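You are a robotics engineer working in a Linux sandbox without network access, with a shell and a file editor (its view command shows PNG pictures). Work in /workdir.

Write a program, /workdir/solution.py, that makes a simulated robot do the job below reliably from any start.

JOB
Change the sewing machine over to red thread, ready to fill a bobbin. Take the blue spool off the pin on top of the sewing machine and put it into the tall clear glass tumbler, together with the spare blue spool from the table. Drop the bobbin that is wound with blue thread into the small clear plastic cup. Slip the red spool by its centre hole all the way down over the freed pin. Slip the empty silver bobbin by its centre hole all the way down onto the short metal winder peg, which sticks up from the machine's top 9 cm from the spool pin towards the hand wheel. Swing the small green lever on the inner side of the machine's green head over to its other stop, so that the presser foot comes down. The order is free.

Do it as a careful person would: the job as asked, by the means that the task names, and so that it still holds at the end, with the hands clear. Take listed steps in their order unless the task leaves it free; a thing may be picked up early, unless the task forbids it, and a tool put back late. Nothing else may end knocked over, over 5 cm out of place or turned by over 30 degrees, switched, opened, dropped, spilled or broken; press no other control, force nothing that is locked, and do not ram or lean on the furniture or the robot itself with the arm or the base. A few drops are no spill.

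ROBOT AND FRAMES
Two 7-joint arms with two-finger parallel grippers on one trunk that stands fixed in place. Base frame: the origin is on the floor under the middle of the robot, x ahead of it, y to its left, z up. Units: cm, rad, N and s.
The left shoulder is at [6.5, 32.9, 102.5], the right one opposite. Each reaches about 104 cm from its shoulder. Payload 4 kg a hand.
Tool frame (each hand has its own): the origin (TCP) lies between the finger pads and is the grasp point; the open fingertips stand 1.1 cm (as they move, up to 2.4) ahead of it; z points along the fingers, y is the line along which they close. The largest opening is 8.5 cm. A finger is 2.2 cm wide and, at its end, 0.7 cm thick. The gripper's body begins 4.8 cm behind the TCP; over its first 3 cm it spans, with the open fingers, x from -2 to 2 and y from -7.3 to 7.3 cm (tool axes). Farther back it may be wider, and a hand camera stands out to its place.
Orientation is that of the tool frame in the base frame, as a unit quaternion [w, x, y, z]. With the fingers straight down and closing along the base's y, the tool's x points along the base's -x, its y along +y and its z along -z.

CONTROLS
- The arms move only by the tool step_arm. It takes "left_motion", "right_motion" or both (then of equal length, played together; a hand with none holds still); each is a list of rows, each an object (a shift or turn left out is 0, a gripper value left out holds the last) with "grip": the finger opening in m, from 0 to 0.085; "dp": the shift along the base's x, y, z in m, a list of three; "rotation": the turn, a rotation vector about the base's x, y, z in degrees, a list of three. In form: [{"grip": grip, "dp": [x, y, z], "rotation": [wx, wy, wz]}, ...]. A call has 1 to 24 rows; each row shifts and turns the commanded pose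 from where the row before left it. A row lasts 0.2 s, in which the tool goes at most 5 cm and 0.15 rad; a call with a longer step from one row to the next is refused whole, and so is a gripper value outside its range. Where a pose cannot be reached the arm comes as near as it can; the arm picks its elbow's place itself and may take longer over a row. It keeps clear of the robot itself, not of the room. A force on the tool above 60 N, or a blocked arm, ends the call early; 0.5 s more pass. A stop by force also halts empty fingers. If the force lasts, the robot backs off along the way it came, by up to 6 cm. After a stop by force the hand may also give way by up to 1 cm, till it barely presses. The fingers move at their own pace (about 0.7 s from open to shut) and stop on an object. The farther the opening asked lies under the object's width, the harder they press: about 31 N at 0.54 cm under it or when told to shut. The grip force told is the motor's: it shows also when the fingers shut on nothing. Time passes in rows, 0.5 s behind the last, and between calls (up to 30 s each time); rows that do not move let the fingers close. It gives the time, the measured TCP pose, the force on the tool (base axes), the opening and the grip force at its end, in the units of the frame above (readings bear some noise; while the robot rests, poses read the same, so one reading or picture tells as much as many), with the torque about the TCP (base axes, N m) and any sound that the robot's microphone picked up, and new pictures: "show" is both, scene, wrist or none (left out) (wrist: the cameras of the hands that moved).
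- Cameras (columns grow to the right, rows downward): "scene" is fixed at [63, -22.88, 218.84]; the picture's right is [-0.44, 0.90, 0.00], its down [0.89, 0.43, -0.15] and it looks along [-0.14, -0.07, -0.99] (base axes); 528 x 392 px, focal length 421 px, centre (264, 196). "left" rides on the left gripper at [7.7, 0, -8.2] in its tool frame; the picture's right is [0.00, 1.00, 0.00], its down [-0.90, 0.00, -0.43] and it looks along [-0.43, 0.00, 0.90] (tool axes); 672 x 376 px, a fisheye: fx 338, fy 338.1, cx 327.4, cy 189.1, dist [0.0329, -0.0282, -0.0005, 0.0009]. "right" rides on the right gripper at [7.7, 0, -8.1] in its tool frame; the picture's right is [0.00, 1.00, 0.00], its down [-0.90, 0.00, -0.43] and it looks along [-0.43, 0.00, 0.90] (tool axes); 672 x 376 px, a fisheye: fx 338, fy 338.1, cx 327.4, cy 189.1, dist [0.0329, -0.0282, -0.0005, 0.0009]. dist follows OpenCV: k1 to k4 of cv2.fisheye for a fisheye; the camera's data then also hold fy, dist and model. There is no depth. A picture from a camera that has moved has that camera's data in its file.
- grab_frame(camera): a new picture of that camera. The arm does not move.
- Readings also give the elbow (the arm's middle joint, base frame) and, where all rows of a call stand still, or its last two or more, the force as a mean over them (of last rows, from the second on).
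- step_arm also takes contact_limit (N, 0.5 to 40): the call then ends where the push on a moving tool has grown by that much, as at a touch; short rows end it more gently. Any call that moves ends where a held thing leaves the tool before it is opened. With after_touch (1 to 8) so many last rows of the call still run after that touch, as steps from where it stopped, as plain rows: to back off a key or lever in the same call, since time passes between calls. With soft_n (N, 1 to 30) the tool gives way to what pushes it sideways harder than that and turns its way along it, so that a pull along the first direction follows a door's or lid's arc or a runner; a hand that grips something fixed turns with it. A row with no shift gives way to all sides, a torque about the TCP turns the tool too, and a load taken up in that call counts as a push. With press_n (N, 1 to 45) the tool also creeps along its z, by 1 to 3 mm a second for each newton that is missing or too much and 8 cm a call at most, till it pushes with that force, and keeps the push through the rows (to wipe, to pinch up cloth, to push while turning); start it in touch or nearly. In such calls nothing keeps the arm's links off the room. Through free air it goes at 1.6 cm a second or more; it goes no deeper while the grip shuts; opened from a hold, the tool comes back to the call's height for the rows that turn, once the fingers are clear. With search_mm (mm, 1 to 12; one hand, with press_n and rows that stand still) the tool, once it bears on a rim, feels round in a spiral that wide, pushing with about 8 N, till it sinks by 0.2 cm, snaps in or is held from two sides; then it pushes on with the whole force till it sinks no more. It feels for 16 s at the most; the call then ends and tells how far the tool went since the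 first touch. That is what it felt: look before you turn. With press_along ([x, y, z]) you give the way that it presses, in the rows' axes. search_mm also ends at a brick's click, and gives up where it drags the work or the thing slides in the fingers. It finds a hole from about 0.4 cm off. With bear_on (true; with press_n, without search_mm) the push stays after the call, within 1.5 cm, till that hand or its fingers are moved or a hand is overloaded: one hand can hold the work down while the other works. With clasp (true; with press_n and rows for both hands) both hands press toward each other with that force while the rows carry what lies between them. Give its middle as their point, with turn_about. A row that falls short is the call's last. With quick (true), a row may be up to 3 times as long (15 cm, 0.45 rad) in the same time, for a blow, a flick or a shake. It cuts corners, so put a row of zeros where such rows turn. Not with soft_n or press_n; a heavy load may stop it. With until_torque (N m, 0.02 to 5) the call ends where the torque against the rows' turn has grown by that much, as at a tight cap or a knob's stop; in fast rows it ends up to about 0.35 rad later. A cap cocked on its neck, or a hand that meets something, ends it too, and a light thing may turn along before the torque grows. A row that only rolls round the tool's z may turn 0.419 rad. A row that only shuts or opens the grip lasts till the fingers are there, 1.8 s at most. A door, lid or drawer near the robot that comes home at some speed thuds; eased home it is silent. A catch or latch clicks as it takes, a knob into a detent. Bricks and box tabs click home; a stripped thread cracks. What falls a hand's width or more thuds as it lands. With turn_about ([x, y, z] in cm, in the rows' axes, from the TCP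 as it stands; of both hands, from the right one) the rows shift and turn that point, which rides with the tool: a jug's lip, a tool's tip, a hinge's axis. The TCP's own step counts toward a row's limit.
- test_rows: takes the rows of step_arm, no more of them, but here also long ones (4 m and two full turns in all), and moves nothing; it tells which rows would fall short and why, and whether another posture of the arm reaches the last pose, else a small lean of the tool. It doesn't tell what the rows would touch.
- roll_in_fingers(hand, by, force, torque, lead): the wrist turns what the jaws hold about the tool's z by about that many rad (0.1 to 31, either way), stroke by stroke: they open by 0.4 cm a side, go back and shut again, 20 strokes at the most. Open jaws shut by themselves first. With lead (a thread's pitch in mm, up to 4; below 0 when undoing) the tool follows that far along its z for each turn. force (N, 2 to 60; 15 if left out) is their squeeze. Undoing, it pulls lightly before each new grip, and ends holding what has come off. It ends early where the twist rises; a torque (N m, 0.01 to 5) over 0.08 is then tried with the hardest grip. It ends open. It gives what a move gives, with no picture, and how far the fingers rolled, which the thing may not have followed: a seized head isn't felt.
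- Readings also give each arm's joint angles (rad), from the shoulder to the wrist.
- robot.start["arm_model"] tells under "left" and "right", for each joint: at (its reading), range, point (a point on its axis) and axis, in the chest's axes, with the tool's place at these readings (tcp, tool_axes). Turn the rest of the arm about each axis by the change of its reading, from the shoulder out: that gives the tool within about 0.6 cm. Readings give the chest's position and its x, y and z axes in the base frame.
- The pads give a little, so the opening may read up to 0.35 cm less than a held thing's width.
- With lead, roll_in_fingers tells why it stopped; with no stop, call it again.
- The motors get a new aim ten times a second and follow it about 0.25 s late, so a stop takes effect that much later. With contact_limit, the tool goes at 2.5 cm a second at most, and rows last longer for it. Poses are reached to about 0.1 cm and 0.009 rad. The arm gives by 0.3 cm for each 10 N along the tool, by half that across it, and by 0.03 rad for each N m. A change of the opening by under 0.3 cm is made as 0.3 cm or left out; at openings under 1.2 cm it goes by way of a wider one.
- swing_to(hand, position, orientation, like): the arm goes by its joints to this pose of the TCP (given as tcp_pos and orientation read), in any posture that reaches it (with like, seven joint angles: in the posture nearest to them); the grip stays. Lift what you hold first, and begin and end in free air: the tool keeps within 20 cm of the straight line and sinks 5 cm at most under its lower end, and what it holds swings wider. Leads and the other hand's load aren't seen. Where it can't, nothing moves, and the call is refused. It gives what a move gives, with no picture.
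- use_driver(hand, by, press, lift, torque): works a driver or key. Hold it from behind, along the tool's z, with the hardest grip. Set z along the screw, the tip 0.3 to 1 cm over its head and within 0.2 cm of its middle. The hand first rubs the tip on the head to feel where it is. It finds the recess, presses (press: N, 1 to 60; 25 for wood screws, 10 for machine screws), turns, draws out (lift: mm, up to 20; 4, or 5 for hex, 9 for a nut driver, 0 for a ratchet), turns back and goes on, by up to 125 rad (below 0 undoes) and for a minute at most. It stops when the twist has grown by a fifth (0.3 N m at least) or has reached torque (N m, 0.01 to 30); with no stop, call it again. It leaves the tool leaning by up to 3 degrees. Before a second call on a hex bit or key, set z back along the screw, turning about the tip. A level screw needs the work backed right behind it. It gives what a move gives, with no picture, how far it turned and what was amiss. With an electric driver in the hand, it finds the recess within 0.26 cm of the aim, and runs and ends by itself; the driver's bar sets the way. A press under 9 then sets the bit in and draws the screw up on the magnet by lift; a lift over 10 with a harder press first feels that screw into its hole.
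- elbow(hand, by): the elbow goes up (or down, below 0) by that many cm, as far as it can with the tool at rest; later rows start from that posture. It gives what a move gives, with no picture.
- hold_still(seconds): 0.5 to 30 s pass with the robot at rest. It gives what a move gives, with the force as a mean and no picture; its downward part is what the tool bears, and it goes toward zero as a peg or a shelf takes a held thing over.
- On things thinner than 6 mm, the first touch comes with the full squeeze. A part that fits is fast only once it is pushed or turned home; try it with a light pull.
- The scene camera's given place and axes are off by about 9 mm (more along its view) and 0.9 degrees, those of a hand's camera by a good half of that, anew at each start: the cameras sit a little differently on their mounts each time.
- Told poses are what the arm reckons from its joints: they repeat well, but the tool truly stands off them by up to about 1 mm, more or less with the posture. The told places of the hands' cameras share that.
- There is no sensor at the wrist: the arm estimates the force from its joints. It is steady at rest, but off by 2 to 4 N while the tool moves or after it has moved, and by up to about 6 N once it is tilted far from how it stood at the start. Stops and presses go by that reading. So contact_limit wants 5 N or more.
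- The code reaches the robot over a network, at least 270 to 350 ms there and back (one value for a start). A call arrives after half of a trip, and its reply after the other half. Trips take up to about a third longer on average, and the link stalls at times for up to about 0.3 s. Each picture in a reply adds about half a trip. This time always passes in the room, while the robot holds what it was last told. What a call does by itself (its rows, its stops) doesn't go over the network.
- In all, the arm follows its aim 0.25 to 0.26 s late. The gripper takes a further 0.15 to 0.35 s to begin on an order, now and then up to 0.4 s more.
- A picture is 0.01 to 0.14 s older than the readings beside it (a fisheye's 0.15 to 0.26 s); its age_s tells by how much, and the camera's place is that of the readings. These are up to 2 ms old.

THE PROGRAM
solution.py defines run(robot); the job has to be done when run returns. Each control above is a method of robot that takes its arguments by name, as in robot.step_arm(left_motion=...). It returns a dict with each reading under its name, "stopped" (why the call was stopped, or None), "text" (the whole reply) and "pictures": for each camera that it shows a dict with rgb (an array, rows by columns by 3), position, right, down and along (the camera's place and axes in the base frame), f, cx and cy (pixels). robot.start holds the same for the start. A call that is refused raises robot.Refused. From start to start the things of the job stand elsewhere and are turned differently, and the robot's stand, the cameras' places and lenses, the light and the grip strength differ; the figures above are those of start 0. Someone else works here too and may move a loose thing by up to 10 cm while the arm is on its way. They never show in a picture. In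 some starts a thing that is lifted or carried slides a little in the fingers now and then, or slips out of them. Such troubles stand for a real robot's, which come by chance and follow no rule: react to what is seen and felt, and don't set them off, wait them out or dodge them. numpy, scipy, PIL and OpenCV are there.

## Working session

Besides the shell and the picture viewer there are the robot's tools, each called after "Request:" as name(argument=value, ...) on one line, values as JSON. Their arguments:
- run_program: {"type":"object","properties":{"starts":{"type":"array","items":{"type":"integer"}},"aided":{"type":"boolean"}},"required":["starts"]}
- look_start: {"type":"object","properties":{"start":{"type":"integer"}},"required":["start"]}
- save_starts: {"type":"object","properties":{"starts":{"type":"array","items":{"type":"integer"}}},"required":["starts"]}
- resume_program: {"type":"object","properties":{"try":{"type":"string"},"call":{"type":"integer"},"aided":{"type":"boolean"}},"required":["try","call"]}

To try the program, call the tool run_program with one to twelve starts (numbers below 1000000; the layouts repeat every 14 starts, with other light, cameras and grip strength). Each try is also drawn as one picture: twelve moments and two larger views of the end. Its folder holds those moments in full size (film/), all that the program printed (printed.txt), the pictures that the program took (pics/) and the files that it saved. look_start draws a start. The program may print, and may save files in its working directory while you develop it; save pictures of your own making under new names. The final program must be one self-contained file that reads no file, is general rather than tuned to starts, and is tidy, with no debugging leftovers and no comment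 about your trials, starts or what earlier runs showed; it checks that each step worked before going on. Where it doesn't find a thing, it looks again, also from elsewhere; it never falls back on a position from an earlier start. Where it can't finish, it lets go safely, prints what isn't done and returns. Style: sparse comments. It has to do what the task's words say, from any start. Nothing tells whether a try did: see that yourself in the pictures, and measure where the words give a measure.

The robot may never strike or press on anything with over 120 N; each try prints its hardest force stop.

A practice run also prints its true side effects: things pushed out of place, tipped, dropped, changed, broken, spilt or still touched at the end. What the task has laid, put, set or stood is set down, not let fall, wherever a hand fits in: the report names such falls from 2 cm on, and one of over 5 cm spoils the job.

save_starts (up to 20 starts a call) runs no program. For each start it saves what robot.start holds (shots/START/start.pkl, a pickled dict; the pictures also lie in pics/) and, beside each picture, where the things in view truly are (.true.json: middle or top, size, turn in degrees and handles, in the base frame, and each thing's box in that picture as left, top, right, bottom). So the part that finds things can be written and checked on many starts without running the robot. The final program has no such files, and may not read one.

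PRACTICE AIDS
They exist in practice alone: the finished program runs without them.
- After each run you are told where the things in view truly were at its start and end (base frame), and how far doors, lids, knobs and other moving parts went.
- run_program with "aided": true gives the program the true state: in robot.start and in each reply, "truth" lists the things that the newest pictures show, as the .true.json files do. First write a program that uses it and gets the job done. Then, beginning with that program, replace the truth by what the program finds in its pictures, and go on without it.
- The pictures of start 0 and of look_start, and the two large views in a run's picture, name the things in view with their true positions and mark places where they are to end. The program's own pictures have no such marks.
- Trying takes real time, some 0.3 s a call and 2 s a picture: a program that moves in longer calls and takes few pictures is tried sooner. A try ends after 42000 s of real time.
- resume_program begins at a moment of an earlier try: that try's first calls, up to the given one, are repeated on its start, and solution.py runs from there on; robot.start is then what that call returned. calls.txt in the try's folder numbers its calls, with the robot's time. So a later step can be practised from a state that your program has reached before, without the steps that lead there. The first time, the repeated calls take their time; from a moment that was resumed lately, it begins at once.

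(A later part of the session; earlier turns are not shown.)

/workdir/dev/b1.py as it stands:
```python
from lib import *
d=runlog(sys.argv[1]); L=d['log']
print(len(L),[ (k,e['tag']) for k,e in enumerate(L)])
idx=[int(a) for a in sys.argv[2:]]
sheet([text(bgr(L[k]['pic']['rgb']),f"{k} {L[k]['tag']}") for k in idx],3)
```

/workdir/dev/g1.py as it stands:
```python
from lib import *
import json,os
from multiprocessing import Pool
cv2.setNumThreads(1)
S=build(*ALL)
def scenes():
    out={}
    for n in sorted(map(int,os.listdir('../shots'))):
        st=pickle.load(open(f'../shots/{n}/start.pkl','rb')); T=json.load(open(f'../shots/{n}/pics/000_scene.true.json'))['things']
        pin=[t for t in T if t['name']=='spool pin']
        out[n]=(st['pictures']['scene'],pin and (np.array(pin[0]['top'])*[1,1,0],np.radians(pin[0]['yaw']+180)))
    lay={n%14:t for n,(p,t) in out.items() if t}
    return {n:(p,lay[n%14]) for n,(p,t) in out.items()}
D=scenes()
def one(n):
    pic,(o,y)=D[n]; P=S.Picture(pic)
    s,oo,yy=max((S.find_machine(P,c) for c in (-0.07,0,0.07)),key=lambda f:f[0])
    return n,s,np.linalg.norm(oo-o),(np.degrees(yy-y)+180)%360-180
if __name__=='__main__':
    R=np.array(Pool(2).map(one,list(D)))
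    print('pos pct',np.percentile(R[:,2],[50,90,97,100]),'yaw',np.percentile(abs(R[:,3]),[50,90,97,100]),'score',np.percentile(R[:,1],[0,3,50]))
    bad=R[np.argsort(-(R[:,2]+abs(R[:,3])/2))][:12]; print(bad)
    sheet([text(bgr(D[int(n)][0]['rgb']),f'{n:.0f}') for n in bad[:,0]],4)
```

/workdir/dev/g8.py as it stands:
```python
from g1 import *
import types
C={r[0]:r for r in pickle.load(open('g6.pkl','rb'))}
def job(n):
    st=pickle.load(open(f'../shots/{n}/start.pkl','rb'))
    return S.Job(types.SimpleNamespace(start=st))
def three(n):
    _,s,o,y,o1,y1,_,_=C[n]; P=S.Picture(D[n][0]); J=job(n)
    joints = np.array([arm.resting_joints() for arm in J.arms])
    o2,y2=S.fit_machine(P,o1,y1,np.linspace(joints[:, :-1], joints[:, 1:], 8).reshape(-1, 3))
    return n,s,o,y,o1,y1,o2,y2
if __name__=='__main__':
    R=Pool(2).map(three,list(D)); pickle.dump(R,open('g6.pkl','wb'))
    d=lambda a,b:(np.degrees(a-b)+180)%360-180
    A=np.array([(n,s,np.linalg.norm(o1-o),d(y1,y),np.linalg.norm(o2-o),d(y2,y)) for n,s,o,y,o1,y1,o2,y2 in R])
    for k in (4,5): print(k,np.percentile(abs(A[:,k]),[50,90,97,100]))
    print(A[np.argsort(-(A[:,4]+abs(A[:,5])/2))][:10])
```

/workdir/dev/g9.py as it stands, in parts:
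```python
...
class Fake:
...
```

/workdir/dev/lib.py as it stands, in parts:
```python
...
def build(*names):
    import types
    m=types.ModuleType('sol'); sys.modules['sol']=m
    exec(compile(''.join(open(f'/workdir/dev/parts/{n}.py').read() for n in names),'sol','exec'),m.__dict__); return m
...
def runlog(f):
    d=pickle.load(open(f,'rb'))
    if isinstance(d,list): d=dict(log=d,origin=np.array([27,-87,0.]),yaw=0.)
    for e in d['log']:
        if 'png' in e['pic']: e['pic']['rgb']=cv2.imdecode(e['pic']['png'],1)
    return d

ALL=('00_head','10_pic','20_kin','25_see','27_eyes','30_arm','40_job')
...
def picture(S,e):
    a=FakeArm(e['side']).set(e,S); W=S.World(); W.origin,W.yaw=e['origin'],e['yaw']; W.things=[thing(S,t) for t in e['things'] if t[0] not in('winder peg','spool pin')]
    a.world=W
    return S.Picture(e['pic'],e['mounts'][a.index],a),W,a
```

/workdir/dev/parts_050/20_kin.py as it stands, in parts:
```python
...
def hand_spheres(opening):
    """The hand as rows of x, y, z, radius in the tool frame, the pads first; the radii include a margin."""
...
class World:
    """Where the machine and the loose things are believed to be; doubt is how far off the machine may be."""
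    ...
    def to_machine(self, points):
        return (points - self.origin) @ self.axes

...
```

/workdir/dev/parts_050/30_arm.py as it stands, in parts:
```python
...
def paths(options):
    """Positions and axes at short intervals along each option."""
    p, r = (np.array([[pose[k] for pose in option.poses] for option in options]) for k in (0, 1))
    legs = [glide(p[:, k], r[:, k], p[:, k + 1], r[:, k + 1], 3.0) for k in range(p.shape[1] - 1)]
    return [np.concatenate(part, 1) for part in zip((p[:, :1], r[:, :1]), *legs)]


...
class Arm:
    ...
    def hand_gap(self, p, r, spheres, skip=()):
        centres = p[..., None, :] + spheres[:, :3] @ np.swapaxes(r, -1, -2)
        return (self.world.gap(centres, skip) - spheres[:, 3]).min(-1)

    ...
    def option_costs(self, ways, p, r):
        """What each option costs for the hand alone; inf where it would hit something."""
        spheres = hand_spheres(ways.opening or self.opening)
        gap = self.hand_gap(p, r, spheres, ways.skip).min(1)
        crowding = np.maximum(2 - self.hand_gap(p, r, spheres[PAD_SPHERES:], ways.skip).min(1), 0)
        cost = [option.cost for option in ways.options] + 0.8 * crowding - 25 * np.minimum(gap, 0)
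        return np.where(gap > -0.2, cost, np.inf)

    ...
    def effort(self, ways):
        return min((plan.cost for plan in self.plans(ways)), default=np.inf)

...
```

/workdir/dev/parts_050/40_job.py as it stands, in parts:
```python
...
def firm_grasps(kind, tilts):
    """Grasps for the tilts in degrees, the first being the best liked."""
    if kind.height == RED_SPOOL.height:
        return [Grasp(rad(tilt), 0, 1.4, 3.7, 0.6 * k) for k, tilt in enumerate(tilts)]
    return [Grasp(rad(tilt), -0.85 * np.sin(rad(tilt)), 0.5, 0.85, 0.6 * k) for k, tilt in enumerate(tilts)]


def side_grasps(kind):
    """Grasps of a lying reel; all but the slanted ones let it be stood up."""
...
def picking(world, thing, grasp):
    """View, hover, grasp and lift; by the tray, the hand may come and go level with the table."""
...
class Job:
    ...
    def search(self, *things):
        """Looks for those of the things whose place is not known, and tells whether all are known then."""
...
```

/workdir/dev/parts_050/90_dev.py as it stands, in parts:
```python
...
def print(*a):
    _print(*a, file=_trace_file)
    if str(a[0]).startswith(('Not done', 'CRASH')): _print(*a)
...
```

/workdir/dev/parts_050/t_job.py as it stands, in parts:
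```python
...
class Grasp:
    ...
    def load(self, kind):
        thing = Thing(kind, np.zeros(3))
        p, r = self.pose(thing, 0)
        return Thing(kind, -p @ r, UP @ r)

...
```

View /workdir/dev/z.png

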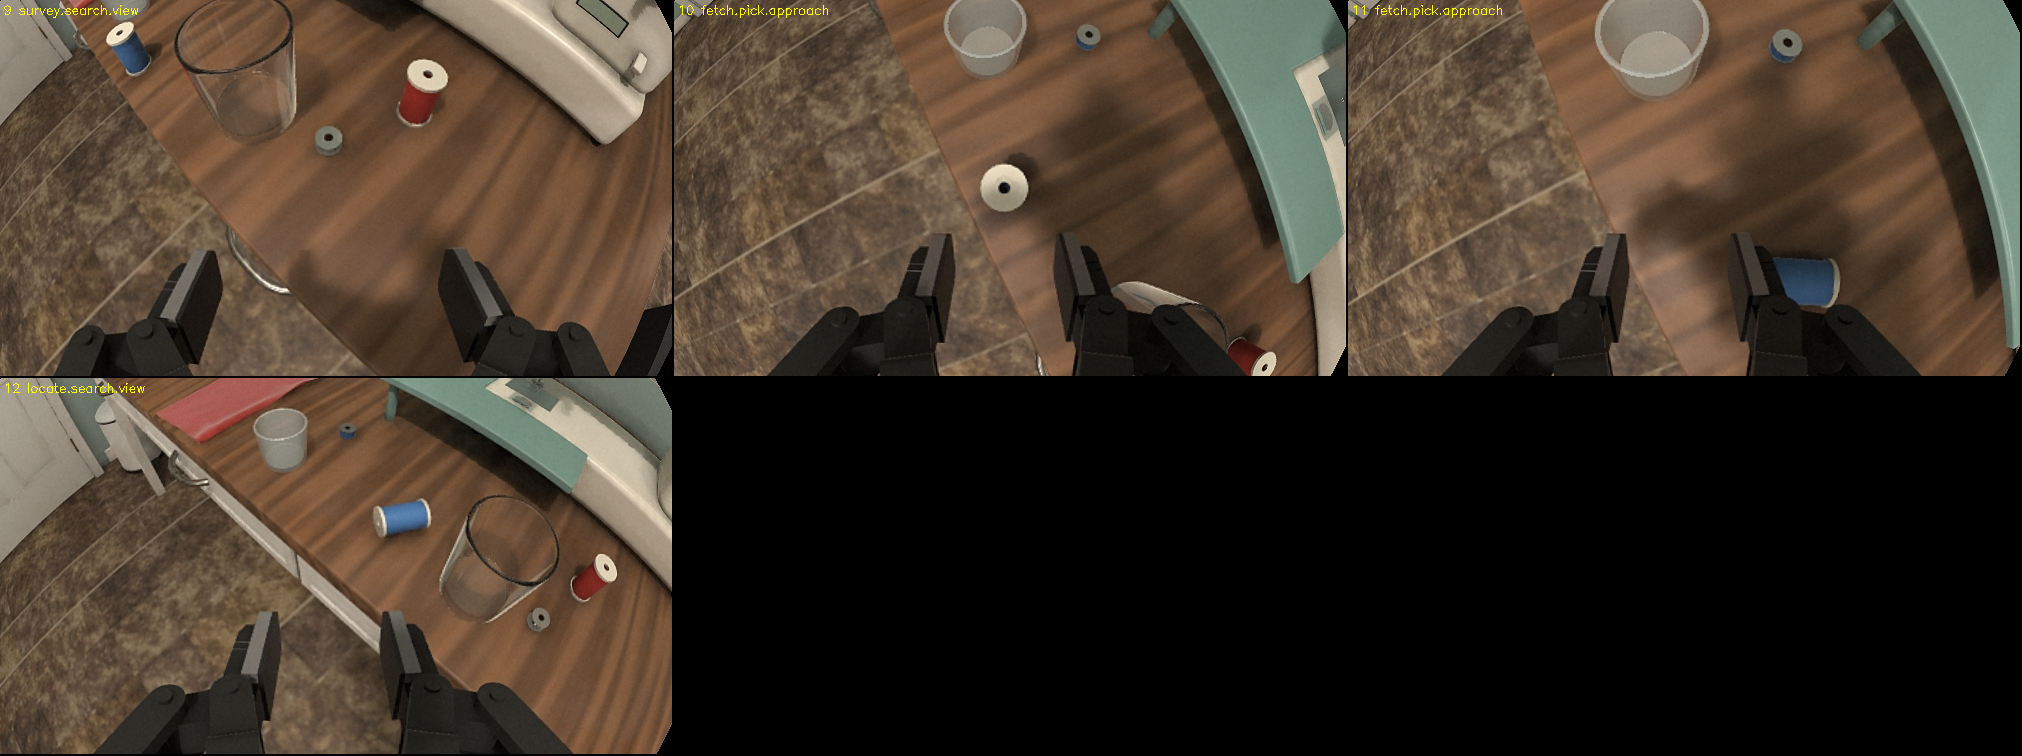

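```bash
cd /workdir/dev; cat > h6.py <<'E'
from g9 import *
run,k,lay,name=sys.argv[1],int(sys.argv[2]),sys.argv[3],sys.argv[4]
L=runlog(f'../runs/{run}/log.pkl')['log']; e=L[k]
F=Fake(pickle.load(open(f'../shots/{lay}/start.pkl','rb'))); J=F.job=S.Job(F); W=J.world
P,W0,a=picture(S,e); W.origin,W.yaw,W.things=W0.origin,W0.yaw,W0.things
print('origin',W.origin,np.degrees(W.yaw),'shoulders',[W.to_machine(a.chain.shoulder) for a in J.arms])
for t in W.things: print(t.kind.name,W.to_machine(t.centre),t.axis@W.axes)
red=[t for t in W.things if t.kind.name==name and t.centre[2]<100][0]
for g in (S.side_grasps(red.kind) if not red.upright else S.firm_grasps(red.kind,(45, 25, 35, 15, 5, 58, 51, 66))):
    ways=S.picking(W,red,g); p,r=S.paths(ways.options)
    for arm in J.arms:
        sp=S.hand_spheres(ways.opening); c=arm.option_costs(ways,p,r)
        az=(np.degrees(np.arctan2(-r[:,0,0,1],r[:,0,1,1])+np.pi-W.yaw)+180)%360-180
        print(type(g).__name__,round(np.degrees(g.tilt)),arm.side,'free az',az[np.isfinite(c)].round(),arm.hand_gap(p,r,sp,ways.skip).min(1)[:4],arm.effort(ways))
E
python h6.py 051_start1031 13 9 'blue spool'; python h6.py 051_start1023 40 1 'blue bobbin'; python b1.py ../runs/051_start1023/log.pkl 37 38 39 >/dev/null
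```

```text
origin [ 56.9  -56.95   0.  ] 0.22169027445190062 shoulders [array([-50.55,  90.69, 102.46]), array([-50.81,  23.62, 102.46])]
blue spool [  0.01  -0.05 111.6 ] [0. 0. 1.]
tumbler [10.72 31.73 84.6 ] [0. 0. 1.]
cup [36.76 32.53 82.6 ] [0. 0. 1.]
blue bobbin [34.34 24.03 80.57] [0. 0. 1.]
red spool [ 0.79 22.34 82.5 ] [0. 0. 1.]
empty bobbin [ 3.73 29.83 80.57] [0. 0. 1.]
blue spool [20.68 30.95 81.35] [0.51 0.86 0.  ]
blue spool [  0.01  -0.05 111.6 ] [0. 0. 1.]
Grasp 68 left free az [59.] [ 0.52 -0.91] inf
Grasp 68 right free az [59.] [ 0.52 -0.91] inf
Grasp 78 left free az [59.] [ 0.64 -0.85] inf
Grasp 78 right free az [59.] [ 0.64 -0.85] inf
Grasp 88 left free az [59.] [ 0.77 -0.8 ] inf
Grasp 88 right free az [59.] [ 0.77 -0.8 ] inf
Grasp 115 left free az [-121.] [-0.85  0.73] inf
Grasp 115 right free az [-121.] [-0.85  0.73] inf
Grasp 135 left free az [-121.] [-1.28  0.8 ] inf
Grasp 135 right free az [-121.] [-1.28  0.8 ] inf
Grasp 152 left free az [-121.] [-5.3   0.91] inf
Grasp 152 right free az [-121.] [-5.3   0.91] inf
EndGrasp 115 left free az [149.] [ 0.93 -1.37] inf
EndGrasp 115 right free az [149.] [ 0.93 -1.37] inf
EndGrasp 135 left free az [149.] [ 0.95 -3.8 ] inf
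EndGrasp 135 right free az [149.] [ 0.95 -3.8 ] inf
EndGrasp 152 left free az [149.] [ 0.1  -4.15] inf
EndGrasp 152 right free az [149.] [ 0.1  -4.15] inf
origin [ 80.56 -42.38   0.  ] -314.75218829325865 shoulders [array([  1.42, 106.42, 102.47]), array([-46.21,  59.19, 102.47])]
tumbler [12.88 35.42 84.6 ] [0. 0. 1.]
red spool [  0.09  -0.   111.6 ] [0. 0. 1.]
empty bobbin [ -8.42   2.   109.97] [0. 0. 1.]
cup [27.8  27.41 82.6 ] [0. 0. 1.]
blue bobbin [33.15 21.83 80.57] [0. 0. 1.]
Grasp 45 left free az [ 170.  175.  180. -175. -170. -170. -165. -165. -160. -160. -155. -155. -150. -150. -145. -145. -140. -140. -135. -135. -130. -130. -125. -125.] [-1.25 -1.25 -1.37 -1.37] inf
Grasp 45 right free az [ 170.  175.  180. -175. -170. -170. -165. -165. -160. -160. -155. -155. -150. -150. -145. -145. -140. -140. -135. -135. -130. -130. -125. -125.] [-1.25 -1.25 -1.37 -1.37] inf
Grasp 25 left free az [ -45.  -45. -170. -165. -160. -160. -155. -155. -150. -150. -145. -145. -140. -140. -135. -135. -130. -130. -125. -125.  -85.  -80.  -75.  -75.  -70.  -65.  -65.  -60.
  -60.  -55.  -55.  -50.  -50.] [-0.03 -0.03 -0.4  -0.4 ] inf
Grasp 25 right free az [ -45.  -45. -170. -165. -160. -160. -155. -155. -150. -150. -145. -145. -140. -140. -135. -135. -130. -130. -125. -125.  -85.  -80.  -75.  -75.  -70.  -65.  -65.  -60.
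  -60.  -55.  -55.  -50.  -50.] [-0.03 -0.03 -0.4  -0.4 ] inf
Grasp 35 left free az [ 175.  180. -175. -170. -165. -165. -160. -160. -155. -155. -150. -150. -145. -145. -140. -140. -135. -135. -130. -130. -125. -125. -120. -120.] [-0.24 -0.35 -0.39 -0.45] inf
Grasp 35 right free az [ 175.  180. -175. -170. -165. -165. -160. -160. -155. -155. -150. -150. -145. -145. -140. -140. -135. -135. -130. -130. -125. -125. -120. -120.] [-0.24 -0.35 -0.39 -0.45] inf
Grasp 15 left free az [-155. -150. -150. -145. -145. -140. -140. -135. -135. -130. -130. -125. -125. -100.  -95.  -95.  -90.  -90.  -85.  -85.  -80.  -80.  -75.  -75.  -70.  -70.  -65.  -65.
  -60.  -60.  -55.  -55.] [-0.7  -0.7  -0.85 -0.85] inf
Grasp 15 right free az [-155. -150. -150. -145. -145. -140. -140. -135. -135. -130. -130. -125. -125. -100.  -95.  -95.  -90.  -90.  -85.  -85.  -80.  -80.  -75.  -75.  -70.  -70.  -65.  -65.
  -60.  -60.  -55.  -55.] [-0.7  -0.7  -0.85 -0.85] inf
Grasp 5 left free az [  85.   90. -130. -130. -125. -125. -120. -120. -115. -115. -110. -110. -105. -105. -100. -100.  -95.  -95.  -90.  -90.  -85.  -85.  -80.  -80.  -75.  -75.  -70.  -70.
  -65.  -65.] [-0.85 -0.85 -0.85 -0.85] inf
Grasp 5 right free az [  85.   90. -130. -130. -125. -125. -120. -120. -115. -115. -110. -110. -105. -105. -100. -100.  -95.  -95.  -90.  -90.  -85.  -85.  -80.  -80.  -75.  -75.  -70.  -70.
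  -65.  -65.] [-0.85 -0.85 -0.85 -0.85] inf
Grasp 58 left free az [ 165.  170.  175.  180. -175. -175. -170. -170. -165. -165. -160. -160. -155. -155. -150. -150. -145. -145. -140. -140. -135. -135. -130. -130. -125. -125. -120. -120.] [-2.4 -2.4 -2.4 -2.4] inf
Grasp 58 right free az [ 165.  170.  175.  180. -175. -175. -170. -170. -165. -165. -160. -160. -155. -155. -150. -150. -145. -145. -140. -140. -135. -135. -130. -130. -125. -125. -120. -120.] [-2.4 -2.4 -2.4 -2.4] inf
Grasp 51 left free az [ 170.  175.  180. -175. -170. -170. -165. -165. -160. -160. -155. -155. -150. -150. -145. -145. -140. -140. -135. -135. -130. -130. -125. -125. -120. -120.] [-1.85 -1.85 -1.87 -1.87] inf
Grasp 51 right free az [ 170.  175.  180. -175. -170. -170. -165. -165. -160. -160. -155. -155. -150. -150. -145. -145. -140. -140. -135. -135. -130. -130. -125. -125. -120. -120.] [-1.85 -1.85 -1.87 -1.87] inf
Grasp 66 left free az [ 180. -175. -170. -170. -165. -165. -160. -160. -155. -155. -150. -150. -145. -145. -140. -140. -135. -135. -130. -130. -125. -125. -120. -120.] [-3.59 -3.59 -3.59 -3.6 ] inf
Grasp 66 right free az [ 180. -175. -170. -170. -165. -165. -160. -160. -155. -155. -150. -150. -145. -145. -140. -140. -135. -135. -130. -130. -125. -125. -120. -120.] [-3.59 -3.59 -3.59 -3.6 ] inf
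```

View /workdir/dev/z.png

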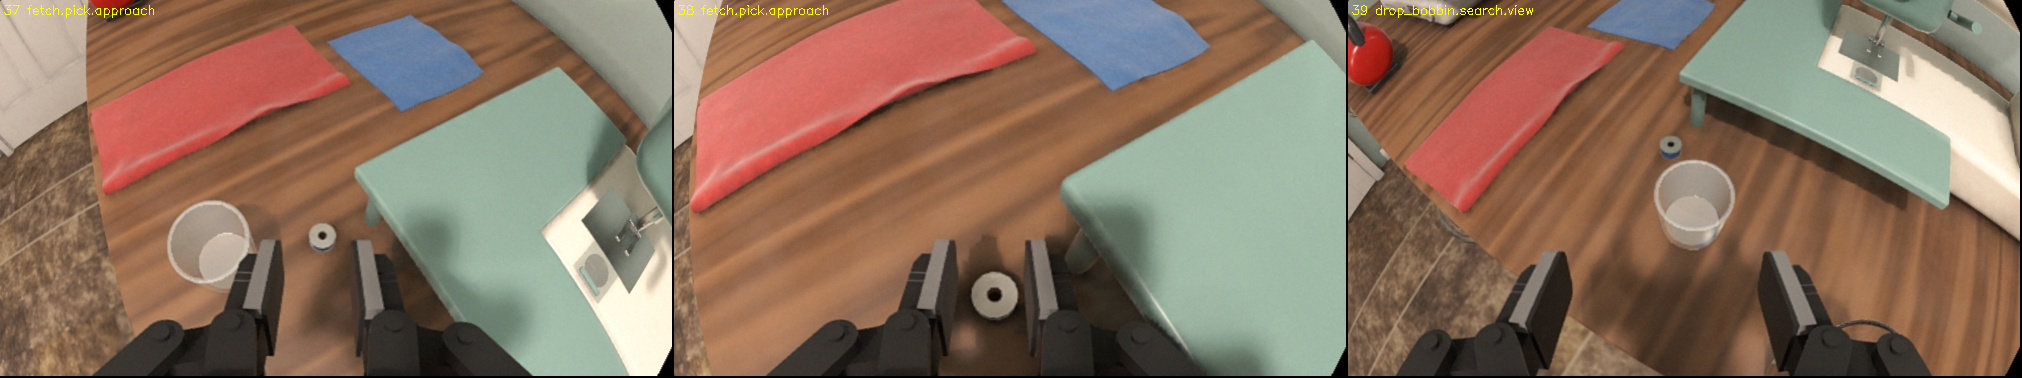

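```bash
cd /workdir/dev; cat moves.py; cat g8.py; for d in ../runs/0[345]*; do [ -f $d/trace.txt ] && grep -B3 MOVED $d/trace.txt | grep -E 'MOVED' | sed "s|^|$(basename $d) |"; done | awk '{print}' | cut -c1-110; ls -d ../runs/0[345]* | wc -l
```

```text
from lib import *
S=build(*ALL)
for f in sorted(sum((glob.glob(f'/workdir/runs/{g}_start*/log.pkl') for g in sys.argv[1:]),[])):
    d=pickle.load(open(f,'rb')); L=d['log'] if isinstance(d,dict) else d
    if not L or 'origin' not in L[-1]: continue
    W=S.World(); W.origin,W.yaw=L[-1]['origin'],L[-1]['yaw']
    seen=[]; out=[]
    for k,e in enumerate(L):
        for t in e['truth'] or []:
            if t['name'] in('thread spool','bobbin','tumbler','dosing cup') and abs(t['centre'][2]-dict(t=82.5 if t['name'][1]=='h' else 84.6,b=80.6,d=82.6)[t['name'][0]])<0.15:
                c=W.to_machine(np.array(t['centre']))[:2]
                if c[1]<0: continue
                old=[s for s in seen if s[0]==t['name']]
                dist=[np.linalg.norm(s[1]-c) for s in old]
                if old and 1.5<min(dist)<13 and not any('set_down' in x['tag'] for x in L[max(k-6,0):k]): out.append(f"{t['name']} {old[np.argmin(dist)][1].round(1)}->{c.round(1)} {min(dist):.1f} [{k}] t{e['t']:.0f} {e['tag'].split('.',1)[-1]}")
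                if not old or min(dist)>1.5: seen.append((t['name'],c))
    print(f.split('/')[-2],' | '.join(out))
from g1 import *
import types
C={r[0]:r for r in pickle.load(open('g6.pkl','rb'))}
def job(n):
    st=pickle.load(open(f'../shots/{n}/start.pkl','rb'))
    return S.Job(types.SimpleNamespace(start=st))
def three(n):
    _,s,o,y,o1,y1,_,_=C[n]; P=S.Picture(D[n][0]); J=job(n)
    joints = np.array([arm.resting_joints() for arm in J.arms])
    o2,y2=S.fit_machine(P,o1,y1,np.linspace(joints[:, :-1], joints[:, 1:], 8).reshape(-1, 3))
    return n,s,o,y,o1,y1,o2,y2
if __name__=='__main__':
    R=Pool(2).map(three,list(D)); pickle.dump(R,open('g6.pkl','wb'))
    d=lambda a,b:(np.degrees(a-b)+180)%360-180
    A=np.array([(n,s,np.linalg.norm(o1-o),d(y1,y),np.linalg.norm(o2-o),d(y2,y)) for n,s,o,y,o1,y1,o2,y2 in R])
    for k in (4,5): print(k,np.percentile(abs(A[:,k]),[50,90,97,100]))
    print(A[np.argsort(-(A[:,4]+abs(A[:,5])/2))][:10])
030_start52    MOVED tumbler [6.05 0.56 0.  ]
031_start40    MOVED empty bobbin [-1.87 -5.93  0.  ]
032_start66    MOVED empty bobbin [-23.64 -22.3    0.  ]
034_start60    MOVED empty bobbin [ 1.56  6.26 -0.  ]
034_start60    MOVED empty bobbin [ 0.38  0.97 -0.  ]
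036_start1004    MOVED blue spool [-5.02 -2.26  0.  ]
036_start1004    MOVED blue spool [-1.57 -0.6   0.  ]
044_start1010    MOVED empty bobbin [ 2.7  -5.22 -0.  ]
044_start1010    MOVED empty bobbin [ 1.69 -3.17  0.  ]
044_start1012    MOVED tumbler [-5.51 -6.07  0.  ]
044_start1014    MOVED empty bobbin [-1.23  7.71 -0.  ]
049_start1021    MOVED tumbler [ 3.52 -7.43 -0.  ]
051_start1023    MOVED cup [-3.84 -6.92  0.  ]
051_start1029    MOVED blue spool [-8.16 -4.93  0.  ]
68
```

```bash
cd /workdir/dev; cat parts/25_see.py
```

```text
# ---------------------------------------------------------------- finding things

def ramp(values, low, high):
    return np.clip((values - low) / (high - low), 0, 1)


def level_grid(xs, ys, z):
    return np.stack([*np.meshgrid(xs, ys), np.full((len(ys), len(xs)), z)], -1)


def find_machine(picture, redness):
    """How well a cream top and a green tray on wood fit under this colour cast, and their rough place."""
    xs, ys, near = np.arange(-60, 160.0), np.arange(-160, 160.0), np.arange(-48, 49.0)
    white = np.log(np.percentile(picture.rgb[..., 1], 97) + 6)
    patches = [(109, [(-15, 22, -3, 7)]), (87, [(8, 34, 11, 19), (24, 34, -7, 11)]),
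               (TABLE_Z, [(-24, 39, 20, 30), (-24, 7, 12, 20), (35, 39, -10, 20), (-20, 34, -15, -8)])]
    maps = []
    for k, (z, _) in enumerate(patches):
        grid = level_grid(xs, ys, z)
        red, green, _ = np.moveaxis(picture.colours(grid) - [redness, 0, 0], -1, 0)
        pale = ramp(green, white - 0.6, white - 0.3) * ramp(red - green, -0.1, -0.04)
        likeness = (pale, ramp(green - red, 0.04, 0.12), ramp(red - green, 0.08, 0.18))[k]
        maps.append(np.where(picture.frames(grid), np.maximum(likeness, 0.4 * pale), 0.3).astype(np.float32))
    best = (0, None, None)
    for yaw in rad(np.arange(0, 360, 3)):
        local = level_grid(near, near, 0) @ turn(yaw * UP)
        score = 1
        for likeness, (_, boxes) in zip(maps, patches):
            inside = (box_gap(local, [(*box, -1, 1) for box in boxes]) == 0).astype(np.float32)
            score = score * cv2.filter2D(likeness, -1, inside / inside.sum())
        row, column = np.unravel_index(score.argmax(), score.shape)
        if score.max() > best[0]:
            best = (score.max(), np.array([xs[column], ys[row], 0]), yaw)
    return best


def first_hits(eye, rays, boxes):
    """Which of the boxes each ray meets first, or -1."""
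    lengths = (np.reshape(boxes, (-1, 3, 2, 1)) - eye[:, None, None]) / rays.T[:, None]
    enter, leave = lengths.min(2).max(1), lengths.max(2).min(1)
    return np.where((enter < leave).any(0), np.where(enter < leave, enter, np.inf).argmin(0), -1)


def fit_machine(picture, origin, yaw, arm_points):
    """The place nearby at which table, wall, tray and body split the picture into the most even colours."""
    boxes = [TABLE_BOX, WALL_BOX, *(MACHINE_BOXES[name] for name in ('tray', 'head', 'bed', 'column', 'arm'))]
    points = origin + level_grid(np.arange(-45, 75, 1.1), np.arange(-55, 45, 1.1), TRAY_EDGE) @ turn(-yaw * UP)
    points += np.random.default_rng(0).uniform(-0.5, 0.5, points.shape)
    past_arms = segment_gap(arm_points.reshape(-1, 1, 1, 3), picture.position, points).min(0) > 9
    points = points[picture.frames(points) & past_arms]
    rays, colours = points - picture.position, tints(picture, points)

    def unevenness(place):
        axes = turn(place[2] * UP)
        parts = np.minimum(first_hits((picture.position - place * [1, 1, 0]) @ axes, rays @ axes, boxes), 4)
        groups = (colours[parts == part] for part in np.unique(parts))
        return sum(np.minimum(np.linalg.norm(group - np.median(group, 0), axis=1), 0.25).sum() for group in groups)
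    best = np.r_[origin[:2], yaw]
    for step in 9 * 0.82 ** np.arange(16):
        best = min(best + step * np.array(list(product((0, -1, 1), repeat=3))) * [1, 1, 0.03], key=unevenness)
    return best * [1, 1, 0], best[2]


def tray_hues(picture, world):
    """The colours, relative to their green, of points on the tray that are in view."""
    grid = level_grid(np.arange(11, 32, 2.0), np.arange(-3, 17, 3.0), TRAY_EDGE).reshape(-1, 3)
    points = world.to_base(grid[(grid[:, 0] > 26) | (grid[:, 1] > 13)] + 0.5 * UP)
    return [colour - colour[1] for point, colour, shown in zip(points, picture.colours(points), picture.shows(points))
            if shown and not world.hides(point, picture.position)]


def colour_cast(hues):
    """By how much a camera's colours are off; the redder half of the samples may have missed the tray."""
    if len(hues) < 8:
        return np.zeros(3)
    greener = sorted(hues, key=lambda hue: hue[0])[:len(hues) // 2]
    return np.clip(np.median(greener, 0) - TRAY_HUE, -0.15, 0.15)


def spokes_of(thing, eye):
    """The thing's axis turned toward the eye, and directions round it, starting toward the eye."""
    view = eye - thing.centre
    axis = thing.axis if view @ thing.axis > 0 else -thing.axis
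    facing = unit(np.cross(axis, np.cross(view, axis) + 1e-4))
    angles = np.linspace(0, 2 * np.pi, 48, endpoint=False)[:, None]
    return axis, np.cos(angles) * facing + np.sin(angles) * np.cross(axis, facing)


def past_top(thing, axis, points, eye):
    """Which points the eye sees beside the thing's near end."""
    end = thing.centre + axis * (thing.kind.height / 2 - thing.kind.flange)
    share = ((end - points) @ axis) / ((eye - points) @ axis)
    crossing = points + share[:, None] * (eye - points)
    return (share > 1) | (np.linalg.norm(crossing - end, axis=1) > thing.kind.radius + 0.12)


def outline(thing, eye):
    """Points on the edges that the eye sees of the thing, the edges' directions there, and weights."""
    kind = thing.kind
    axis, spokes = spokes_of(thing, eye)
    round_it, end = np.cross(axis, spokes), axis * kind.height / 2
    near, far, lip = thing.centre + end, thing.centre - end, kind.flange * axis
    facing = spokes @ (eye - thing.centre) > kind.radius
    ring = near + (kind.rim or kind.radius) * spokes - facing[:, None] * lip
    if not kind.hole:
        return ring, round_it, np.ones(len(spokes))
    open_end = unit(eye - near) @ axis > 0.3
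    parts = [(ring, round_it, facing | open_end),
             (near + kind.hole * spokes, round_it, np.full(len(spokes), 0.7 * open_end))]
    lower = [(far + kind.radius * spokes, round_it, 0.6 * facing),
             (far + lip + kind.core * spokes, round_it, 0.6 * facing)]
    grazing = kind.core / max(spokes[0] @ (eye - thing.centre), kind.core)
    for sign in (-1, 1):
        side = grazing * spokes[0] + sign * np.sqrt(1 - grazing ** 2) * round_it[0]
        line = np.linspace(far + 2 * lip, near - 2 * lip, int(3 * kind.height)) + kind.core * side
        lower.append((line, np.tile(axis, (len(line), 1)), np.full(len(line), 0.6 * (grazing < 1))))
    parts += [(points, along, weights * past_top(thing, axis, points, eye)) for points, along, weights in lower]
    return tuple(np.concatenate(column) for column in zip(*parts))


def settle(picture, thing, freedoms, inertia=0.01):
    """Fits the thing's outline to the picture, and tells from 0 to 1 how well it fits.

    Each row of freedoms is a shift and a turn by which the thing may be off either way.
    """
    freedoms = np.array(freedoms, float)
    grid = np.stack(np.meshgrid(*[np.linspace(-1, 1, 9)] * len(freedoms)), -1).reshape(-1, len(freedoms))
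    thing, moved, fit = replace(thing), np.zeros(len(freedoms)), 0.0
    for scale in (1, 0.4, 0.15, 0.05, 0.02):
        points, along, weights = outline(thing, picture.position)
        keep = (weights > 0) & picture.shows(points)
        if weights[keep].sum() < 0.12 * weights.sum():
            return thing, 0.0
        points, along, weights = points[keep], along[keep], weights[keep] / weights[keep].sum()
        pixels = picture.project(points)
        across = unit(picture.project(points + 0.01 * along) - pixels) @ [[0, 1], [-1, 0]]
        nudges = freedoms[:, None, :3] + np.cross(freedoms[:, None, 3:], points - thing.centre)
        effect = np.sum((picture.project(points + 0.01 * nudges) - pixels) * across, -1) * 100 * scale
        blur = max(0.8, np.abs(effect).max() / 7)
        span = np.ceil(np.abs(effect).sum(0).max() + 4 * blur)
        profile = picture.sample(pixels[:, None] + np.arange(-span, span + 0.1, 0.25)[:, None] * across[:, None])
        if thing.kind.rim:
            blur = max(blur, 0.1 * picture.focal[0] / picture.distance(thing.top))
            bend = ndimage.gaussian_filter1d(profile.mean(-1), 4 * blur, order=2) * (4 * blur) ** 2
            contrast = 3 * np.maximum(-thing.kind.rim_shade * bend, 0)
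        else:
            slope = ndimage.gaussian_filter1d(profile, 4 * blur, 1, order=1) * 4 * blur
            contrast = np.linalg.norm(2 * slope - slope.mean(-1, keepdims=True), axis=-1)
        match = contrast / (contrast + 2 + 0.08 * profile.mean((1, 2))[:, None])
        at = 4 * (grid @ effect + span)
        rows, left = np.arange(len(points)), at.astype(int)
        fits = (match[rows, left] + (at - left) * np.diff(match)[rows, left]) @ weights
        best = np.argmax(fits - inertia * np.sum((moved + scale * grid) ** 2, 1))
        step, moved, fit = scale * grid[best] @ freedoms, moved + scale * grid[best], fits[best]
        thing.centre, thing.axis = thing.centre + step[:3], turn(step[3:]) @ thing.axis
    return thing, float(fit)


def sliding(distance):
    return distance * np.eye(6)[:2]


def settle_lying(picture, kind, place):
    """Fits a reel that lies on its side near a place, whichever way it points."""
    freedoms = [*sliding(0.5 * kind.radius), np.r_[0, 0, 0, 0.25 * UP]]
    fitted = [settle(picture, Thing(kind, place, heading(a)), freedoms) for a in AZIMUTHS[:12]]
    return max(fitted, key=lambda pair: pair[1])


def ring_places(picture, world, radius, z, area):
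    """Likely middles of level circles within an area of the machine frame, best first."""
    grid = world.to_base(level_grid(np.arange(*area[:2], 0.1), np.arange(*area[2:], 0.1), z))
    down, right = np.gradient(cv2.GaussianBlur(picture.colours(grid), (0, 0), 0.8), axis=(0, 1))
    slope = right + 1j * down
    usable = picture.frames(grid) & (picture.distance(grid) < min(52, 2.8 * (picture.position[2] - z)))
    grain = usable * (slope ** 2).sum(-1) / ((np.abs(slope) ** 2).sum(-1) + 0.025 ** 2)
    near = 0.1 * np.arange(-int(10 * radius) - 4, int(10 * radius) + 5)
    offsets = near + 1j * near[:, None]
    ring = np.exp(-0.5 * ((np.abs(offsets) - radius) / 0.12) ** 2)
    kernel = ring * np.exp(2j * np.angle(offsets)) / ring.sum()
    score = sum(cv2.filter2D(part(grain), -1, part(kernel)) for part in (np.real, np.imag))
    peaks = (score == ndimage.maximum_filter(score, 15)) & (score > 0.3)
    return grid[peaks][np.argsort(-score[peaks])]


def area_round(world, point, reach):
    x, y, _ = world.to_machine(point)
    return x - reach, x + reach, y - reach, y + reach


def end_colour(picture, thing):
    axis, spokes = spokes_of(thing, picture.position)
    near = thing.centre + axis * thing.kind.height / 2
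    return np.median(picture.colours(near + 0.68 * thing.kind.radius * spokes), 0)


def is_there(picture, thing, fit):
    """Whether the fitted outline is a real thing; a standing reel has to show a pale end with a hole in it."""
    kind = thing.kind
    axis, spokes = spokes_of(thing, picture.position)
    near = thing.centre + axis * kind.height / 2
    if fit < thing.least_fit or picture.shows(near + kind.radius * spokes).mean() < 0.55:
        return False
    if not thing.upright:
        return picture.shows(outline(thing, picture.position)[0]).mean() > 0.7
    if not kind.hole:
        return True
    face = end_colour(picture, thing)
    hole = np.percentile(picture.colours(near + 0.5 * kind.hole * spokes), 30, axis=0)
    return abs(face[0] - face[1]) < 0.16 and face[2] - face[0] < 0.15 and (face - hole).max() > 0.25


def fit_in_place(picture, thing):
    return settle(picture, thing, sliding(0.25))[1]


def is_gone(picture, thing):
    """Whether enough of the thing's place is in view to tell that it is not there."""
    return picture.shows(outline(thing, picture.position)[0]).mean() > 0.18 and 0 < fit_in_place(picture, thing) < 0.35


def tints(picture, points):
    """Colours in which shadows count little."""
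    colours = picture.colours(points)
    return colours - 0.75 * colours.mean(-1, keepdims=True)


def is_alone(picture, thing):
    """Whether the ground all round the thing is of one colour."""
    ring = thing.centre + 2.2 * thing.kind.radius * np.array([heading(a) for a in AZIMUTHS])
    shown, ground = picture.shows(ring), tints(picture, ring)
    if shown.mean() < 0.6:
        return False
    return np.percentile(np.linalg.norm(ground[shown] - np.median(ground[shown], 0), axis=1), 90) < 0.11


def kind_by_thread(picture, thing):
    """Which spool or bobbin it is, or None where its thread is not in plain view."""
    kind, eye = thing.kind, picture.position
    if not kind.hole:
        return kind
    axis, spokes = spokes_of(thing, eye)
    lengths = np.linspace(-1, 1, 9)[:, None, None] * (kind.height / 2 - kind.flange - 0.15)
    side = (thing.centre + lengths * axis + 0.87 * kind.radius * spokes[np.arange(-5, 6)]).reshape(-1, 3)
    side = side[past_top(thing, axis, side, eye) & picture.shows(side)]
    is_spool = kind.height == RED_SPOOL.height
    end_on = unit(eye - thing.centre) @ axis > (0.96 if is_spool else 0.87)
    if end_on or len(side) < 15 or picture.distance(thing.centre) > 47:
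        return None
    red, green, blue = np.median(picture.colours(side), 0)
    if is_spool:
        return BLUE_SPOOL if blue - red > 0.15 else RED_SPOOL if red - green > 0.55 else None
    if not thing.upright:
        bare = blue - red < -0.15 and is_alone(picture, thing)
        return BLUE_BOBBIN if blue - red > 0.15 else EMPTY_BOBBIN if bare else None
    face = end_colour(picture, thing)
    bluer = blue - red - (face[2] - face[0])
    return BLUE_BOBBIN if bluer > 0.27 else EMPTY_BOBBIN if bluer < 0.1 else None


def standing(picture, world, kind, level, area, margin=0.08):
    """Things of this shape that stand on a level and fit with a margin to spare, best first."""
    found = []
    for top in ring_places(picture, world, kind.rim or kind.radius, level + kind.height, area)[:8]:
        thing, fit = settle(picture, standing_on(kind, top - kind.height * UP), sliding(0.3))
        if is_there(picture, thing, fit - margin):
            found.append((fit, thing))
    return [thing for _, thing in sorted(found, key=lambda pair: -pair[0])]


def odd_places(picture, world, radius, z, area):
    """Places in plain view on a level that stand out from their surroundings, best first."""
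    grid = world.to_base(level_grid(np.arange(*area[:2], 0.2), np.arange(*area[2:], 0.2), z))
    middle = cv2.GaussianBlur(tints(picture, grid), (0, 0), 3.5 * radius)
    round_it = [np.roll(middle, np.rint(13 * radius * heading(a)[:2]).astype(int), (0, 1)) for a in AZIMUTHS[::3]]
    score = np.min(np.linalg.norm(round_it - middle, axis=-1), 0) * picture.frames(grid) * (picture.distance(grid) < 42)
    peaks = (score == ndimage.maximum_filter(score, 15)) & (score > 0.05)
    places = grid[peaks][np.argsort(-score[peaks])]
    return [place for place in places[picture.shows(places)] if not world.hides(place, picture.position)]


def lying(picture, world, kind, level, area):
    """Reels of this shape that lie on their side on a level, best first."""
    found = []
    for place in odd_places(picture, world, kind.radius, level + 0.87 * kind.radius, area)[:7]:
        thing, fit = settle_lying(picture, kind, place)
        if fit > 0.58 and is_there(picture, thing, fit) and kind_by_thread(picture, thing):
            found.append((fit, thing))
    return [thing for _, thing in sorted(found, key=lambda pair: -pair[0])]


def share_of(picture, points, channel, least):
    """The share of the points at which green (1) or blue (2) outweighs red."""
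    colours = picture.colours(points)
    return np.mean(picture.shows(points) & (colours[:, channel] - colours[:, 0] > least))


def floor_of(vessel, height):
    """Points that fill the vessel's inside at a height."""
    grid = level_grid(*[np.linspace(-0.62, 0.62, 41) * vessel.kind.radius] * 2, 0).reshape(-1, 3)
    return vessel.foot + height * UP + grid[np.linalg.norm(grid, axis=1) < 0.62 * vessel.kind.radius]


def holds_bobbin(picture, cup):
    """Whether a bobbin's hole or thread shows dark against the cup's pale floor."""
    points = floor_of(cup, 1.2)
    red = picture.colours(points)[:, 0]
    return np.mean(picture.shows(points) & (red < np.median(red) - 0.6)) > 0.004


def find_pin_and_winder(picture, world):
    """The spool on the pin and the winder, which is told from other marks by the green slider beside it."""
    for spool in standing(picture, world, BLUE_SPOOL, PIN_FOOT[2], (-11, 11, -11, 11), margin=0):
        for top in ring_places(picture, world, WINDER.radius, PEG_FOOT[2], area_round(world, spool.centre, 11))[:12]:
            guess = World()
            guess.align(spool.centre, top)
            slider = guess.to_base(SLIDER_TOP + 0.3 * np.array([heading(a) for a in AZIMUTHS]))
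            fits = np.linalg.norm(guess.to_base(PEG_FOOT) - top) < 0.7 and np.cos(guess.yaw - world.yaw) > 0.7
            if fits and share_of(picture, slider, 1, 0.06) > 0.6:
                return spool, standing_on(WINDER, top - WINDER.height * UP)
    return None


def heading_error(picture, world):
    """How far the machine is turned from its believed heading, by the tray's front edge; 0 if that is not in view."""
    xs, ys = np.arange(16, 33.0), TRAY_FRONT + np.arange(-2, 2, 0.05)
    from_front = world.to_machine(picture.position)[1] > TRAY_FRONT
    grid = world.to_base(level_grid(xs, ys, TRAY_UNDERSIDE if from_front else TRAY_EDGE))
    green = picture.colours(grid) @ [-1, 1, 0]
    usable = picture.shows(grid[[0, -1]]).all(0) & (picture.distance(grid[0]) < 45)
    usable &= green[:8].mean(0) - green[-8:].mean(0) > 0.2
    errors = (ys[ndimage.gaussian_filter1d(green, 3, 0, order=1).argmin(0)] - TRAY_FRONT) / xs
    error = np.median(errors[usable]) if usable.any() else 0.0
    return error if np.sum(usable & (np.abs(errors - error) < 0.005)) >= 8 else 0.0


def lever_is_down(picture, world):
    """Whether the lever's outer part shows green against the bed where it lies at its lower stop."""
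    lever = turn([LEVER_DOWN, 0, 0]) @ [0, LEVER_LENGTH, 0]
    points = LEVER_PIVOT + np.linspace(0.68, 0.84, 9)[:, None] * lever
    bed, *lines = (picture.colours(world.to_base(points + [x, 0, 0])) @ [-1, 1, 0] for x in (-1.7, -0.35, 0, 0.35))
    return any(np.mean(line > np.median(bed) + 0.08) > 0.7 for line in lines)
```

```bash
cd /workdir/dev; cat > m1.py <<'E'
from lib import *
import os,re
S=build(*ALL)
out={}
for f in sorted(glob.glob('../runs/0[45]*_start*/log.pkl')):
    n=int(re.search(r'start(\d+)',f).group(1))
    if n%14 in out: continue
    L=pickle.load(open(f,'rb'))['log']
    e=[e for e in L if 'approach' in e['tag']]
    if not e or 'place_roughly' not in L[0]['tag']: continue
    e=e[0]; th=[t for t in e['things']][:7]
    if len({t[0] for t in th})==6 and all(t[0]!='winder peg' for t in th): out[n%14]=(e['origin'],e['yaw'],th)
pickle.dump(out,open('m1.pkl','wb'))
for n in sorted(out):
    W=S.World(); W.origin,W.yaw,th=out[n]
    print(n,'sh',*[W.to_machine(np.array([6.5,s*32.9,0]))[:2].round() for s in (1,-1)],*[f"{t[0]}{W.to_machine(t[1])[:2].round(1)}" for t in sorted(th,key=lambda t:t[0]) if t[1][2]<100])
E
python m1.py; python moves.py '01*' '02*' '03*' | grep -- '->'
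```

```text
0 sh [-45.  85.] [-45.  19.] blue bobbin[33.4 25. ] blue spool[26.4 29. ] cup[41.8 14.5] empty bobbin[ 6.1 31.1] red spool[-5.5 32.6] tumbler[37.  33.9]
1 sh [  1. 106.] [-46.  59.] blue bobbin[33.  21.9] blue spool[25.4 27.8] cup[35.3 29.6] empty bobbin[ 5.6 32.3] red spool[-1.4 35.3] tumbler[12.8 35.5]
2 sh [ 27. 110.] [-20.  64.] blue bobbin[30.2 24.3] blue spool[28.5 28.8] cup[41.4 28.2] empty bobbin[ 3.9 36.1] red spool[-2.4 34.8] tumbler[17.  33.2]
3 sh [-19. 120.] [-20.  54.] blue bobbin[36.7 20.5] blue spool[30.4 30.6] cup[38.9 27.6] empty bobbin[ 9.6 34. ] red spool[-7.1 35.2] tumbler[13.2 27.1]
4 sh [-38.  91.] [-40.  25.] blue bobbin[37.8 29.2] blue spool[25.9 31.7] cup[41.7 12.7] empty bobbin[ 3.7 27.3] red spool[-1.9 34.3] tumbler[17.6 33.6]
5 sh [ 16. 111.] [-31.  64.] blue bobbin[32.8 24.3] blue spool[25.6 27. ] cup[39.5 30. ] empty bobbin[ 8.  31.7] red spool[-0.7 28.8] tumbler[28.8 34.5]
6 sh [ 6. 81.] [-60.  81.] blue bobbin[38.2 20.1] blue spool[31.5 24.2] cup[41.  13.7] empty bobbin[ 6.6 27.8] red spool[-0.3 28.3] tumbler[13.7 34. ]
7 sh [-3. 59.] [-49. 106.] blue bobbin[34.6 23.5] blue spool[25.3 28. ] cup[32.7 35.1] empty bobbin[ 6.4 35.2] red spool[ 1.1 29.6] tumbler[15.2 30.1]
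8 sh [ -5. 125.] [-5. 59.] blue bobbin[33.  23.5] blue spool[28.3 28.9] cup[40.3 23.3] empty bobbin[ 7.5 29.6] red spool[-1.2 27.8] tumbler[17.4 32.9]
9 sh [-50.  90.] [-51.  24.] blue bobbin[34.5 24.2] blue spool[25.4 36.7] cup[36.9 32.8] empty bobbin[ 3.6 30. ] red spool[ 0.8 22.4] tumbler[10.5 31.9]
10 sh [-18.  86.] [-65.  40.] blue bobbin[36.7 25. ] blue spool[29.3 34.6] cup[41.8 15.1] empty bobbin[ 2.4 26. ] red spool[-8.1 32.8] tumbler[13.  29.3]
11 sh [-14.  81.] [-61.  34.] blue bobbin[33.9 22.6] blue spool[25.3 25.2] cup[42.8 25.2] empty bobbin[ 7.3 28. ] red spool[-1.5 34.1] tumbler[32.6 35.2]
12 sh [-41.  90.] [-41.  24.] blue bobbin[31.7 24.3] blue spool[27.4 28. ] cup[39.6 17.6] empty bobbin[ 1.8 23.3] red spool[-6.5 30.5] tumbler[13.3 31.9]
13 sh [-19.  96.] [-66.  49.] blue bobbin[35.6 21.5] blue spool[26.5 29.6] cup[35.6 32.4] empty bobbin[ 3.7 24.7] red spool[-5.2 31.3] tumbler[16.5 33.2]
018_start10 thread spool [-8.4 32.7]->[-16.6  32.4] 8.2 [28] t176 pick.approach
018_start11 thread spool [-1.2 34.2]->[-9.1 34.8] 7.9 [29] t173 pick.approach
018_start13 thread spool [-5.  31.4]->[-11.5  26.7] 8.0 [37] t219 pick.approach
018_start7 thread spool [25.  28.1]->[20.  22.4] 7.6 [14] t68 pick.approach
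021_start15 thread spool [25.4 27.6]->[16.3 23.3] 10.1 [14] t64 pick.approach
021_start20 bobbin [ 6.9 27.9]->[ 9.4 29.3] 2.9 [25] t140 search.view | thread spool [-0.  28.4]->[-0.9 34.3] 6.0 [27] t152 pick.approach
022_start28 thread spool [26.5 29. ]->[26.2 22.2] 6.8 [12] t48 pick.approach | thread spool [26.2 22.2]->[25.8 19.9] 2.3 [13] t53 pick.approach
025_start29 bobbin [ 6.1 32.2]->[ 1.3 36.3] 6.3 [46] t304 pick.approach | bobbin [ 1.3 36.3]->[-5.  38.7] 6.8 [51] t336 search.view
025_start38 bobbin [ 1.8 25.8]->[-0.6 27.3] 2.9 [48] t349 search.view | bobbin [36.1 25.2]->[37.8 27.4] 2.7 [60] t450 search.view
026_start41 bobbin [ 3.6 24.7]->[ 2.  16.1] 8.8 [35] t249 pick.approach
026_start44 bobbin [30.  24.5]->[33.8 33.5] 9.7 [40] t279 pick.approach
030_start49 thread spool [25.2 28.1]->[19.8 25.2] 6.1 [10] t47 pick.approach | thread spool [19.8 25.2]->[16.4 23.3] 4.0 [11] t51 search.view
030_start50 thread spool [28.1 29. ]->[24.2 37.2] 9.1 [12] t54 pick.approach
030_start51 bobbin [ 4.  29.8]->[ 1.8 34.3] 5.0 [34] t237 pick.approach
030_start52 tumbler [12.5 29.3]->[17.2 25.5] 6.0 [10] t44 search.view
030_start59 thread spool [30. 31.]->[25.4 33.3] 5.1 [11] t47 pick.approach
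031_start40 bobbin [ 1.9 23.4]->[ 0.1 17.5] 6.2 [11] t48 pick.approach
032_start60 bobbin [37.1 30. ]->[40.5 37.2] 7.9 [76] t619 pick.approach | bobbin [37.1 30. ]->[35.1 33.3] 3.9 [84] t675 _pick.pick
034_start60 bobbin [ 3.3 27.5]->[ 5.  33.8] 6.5 [12] t58 pick.approach
```

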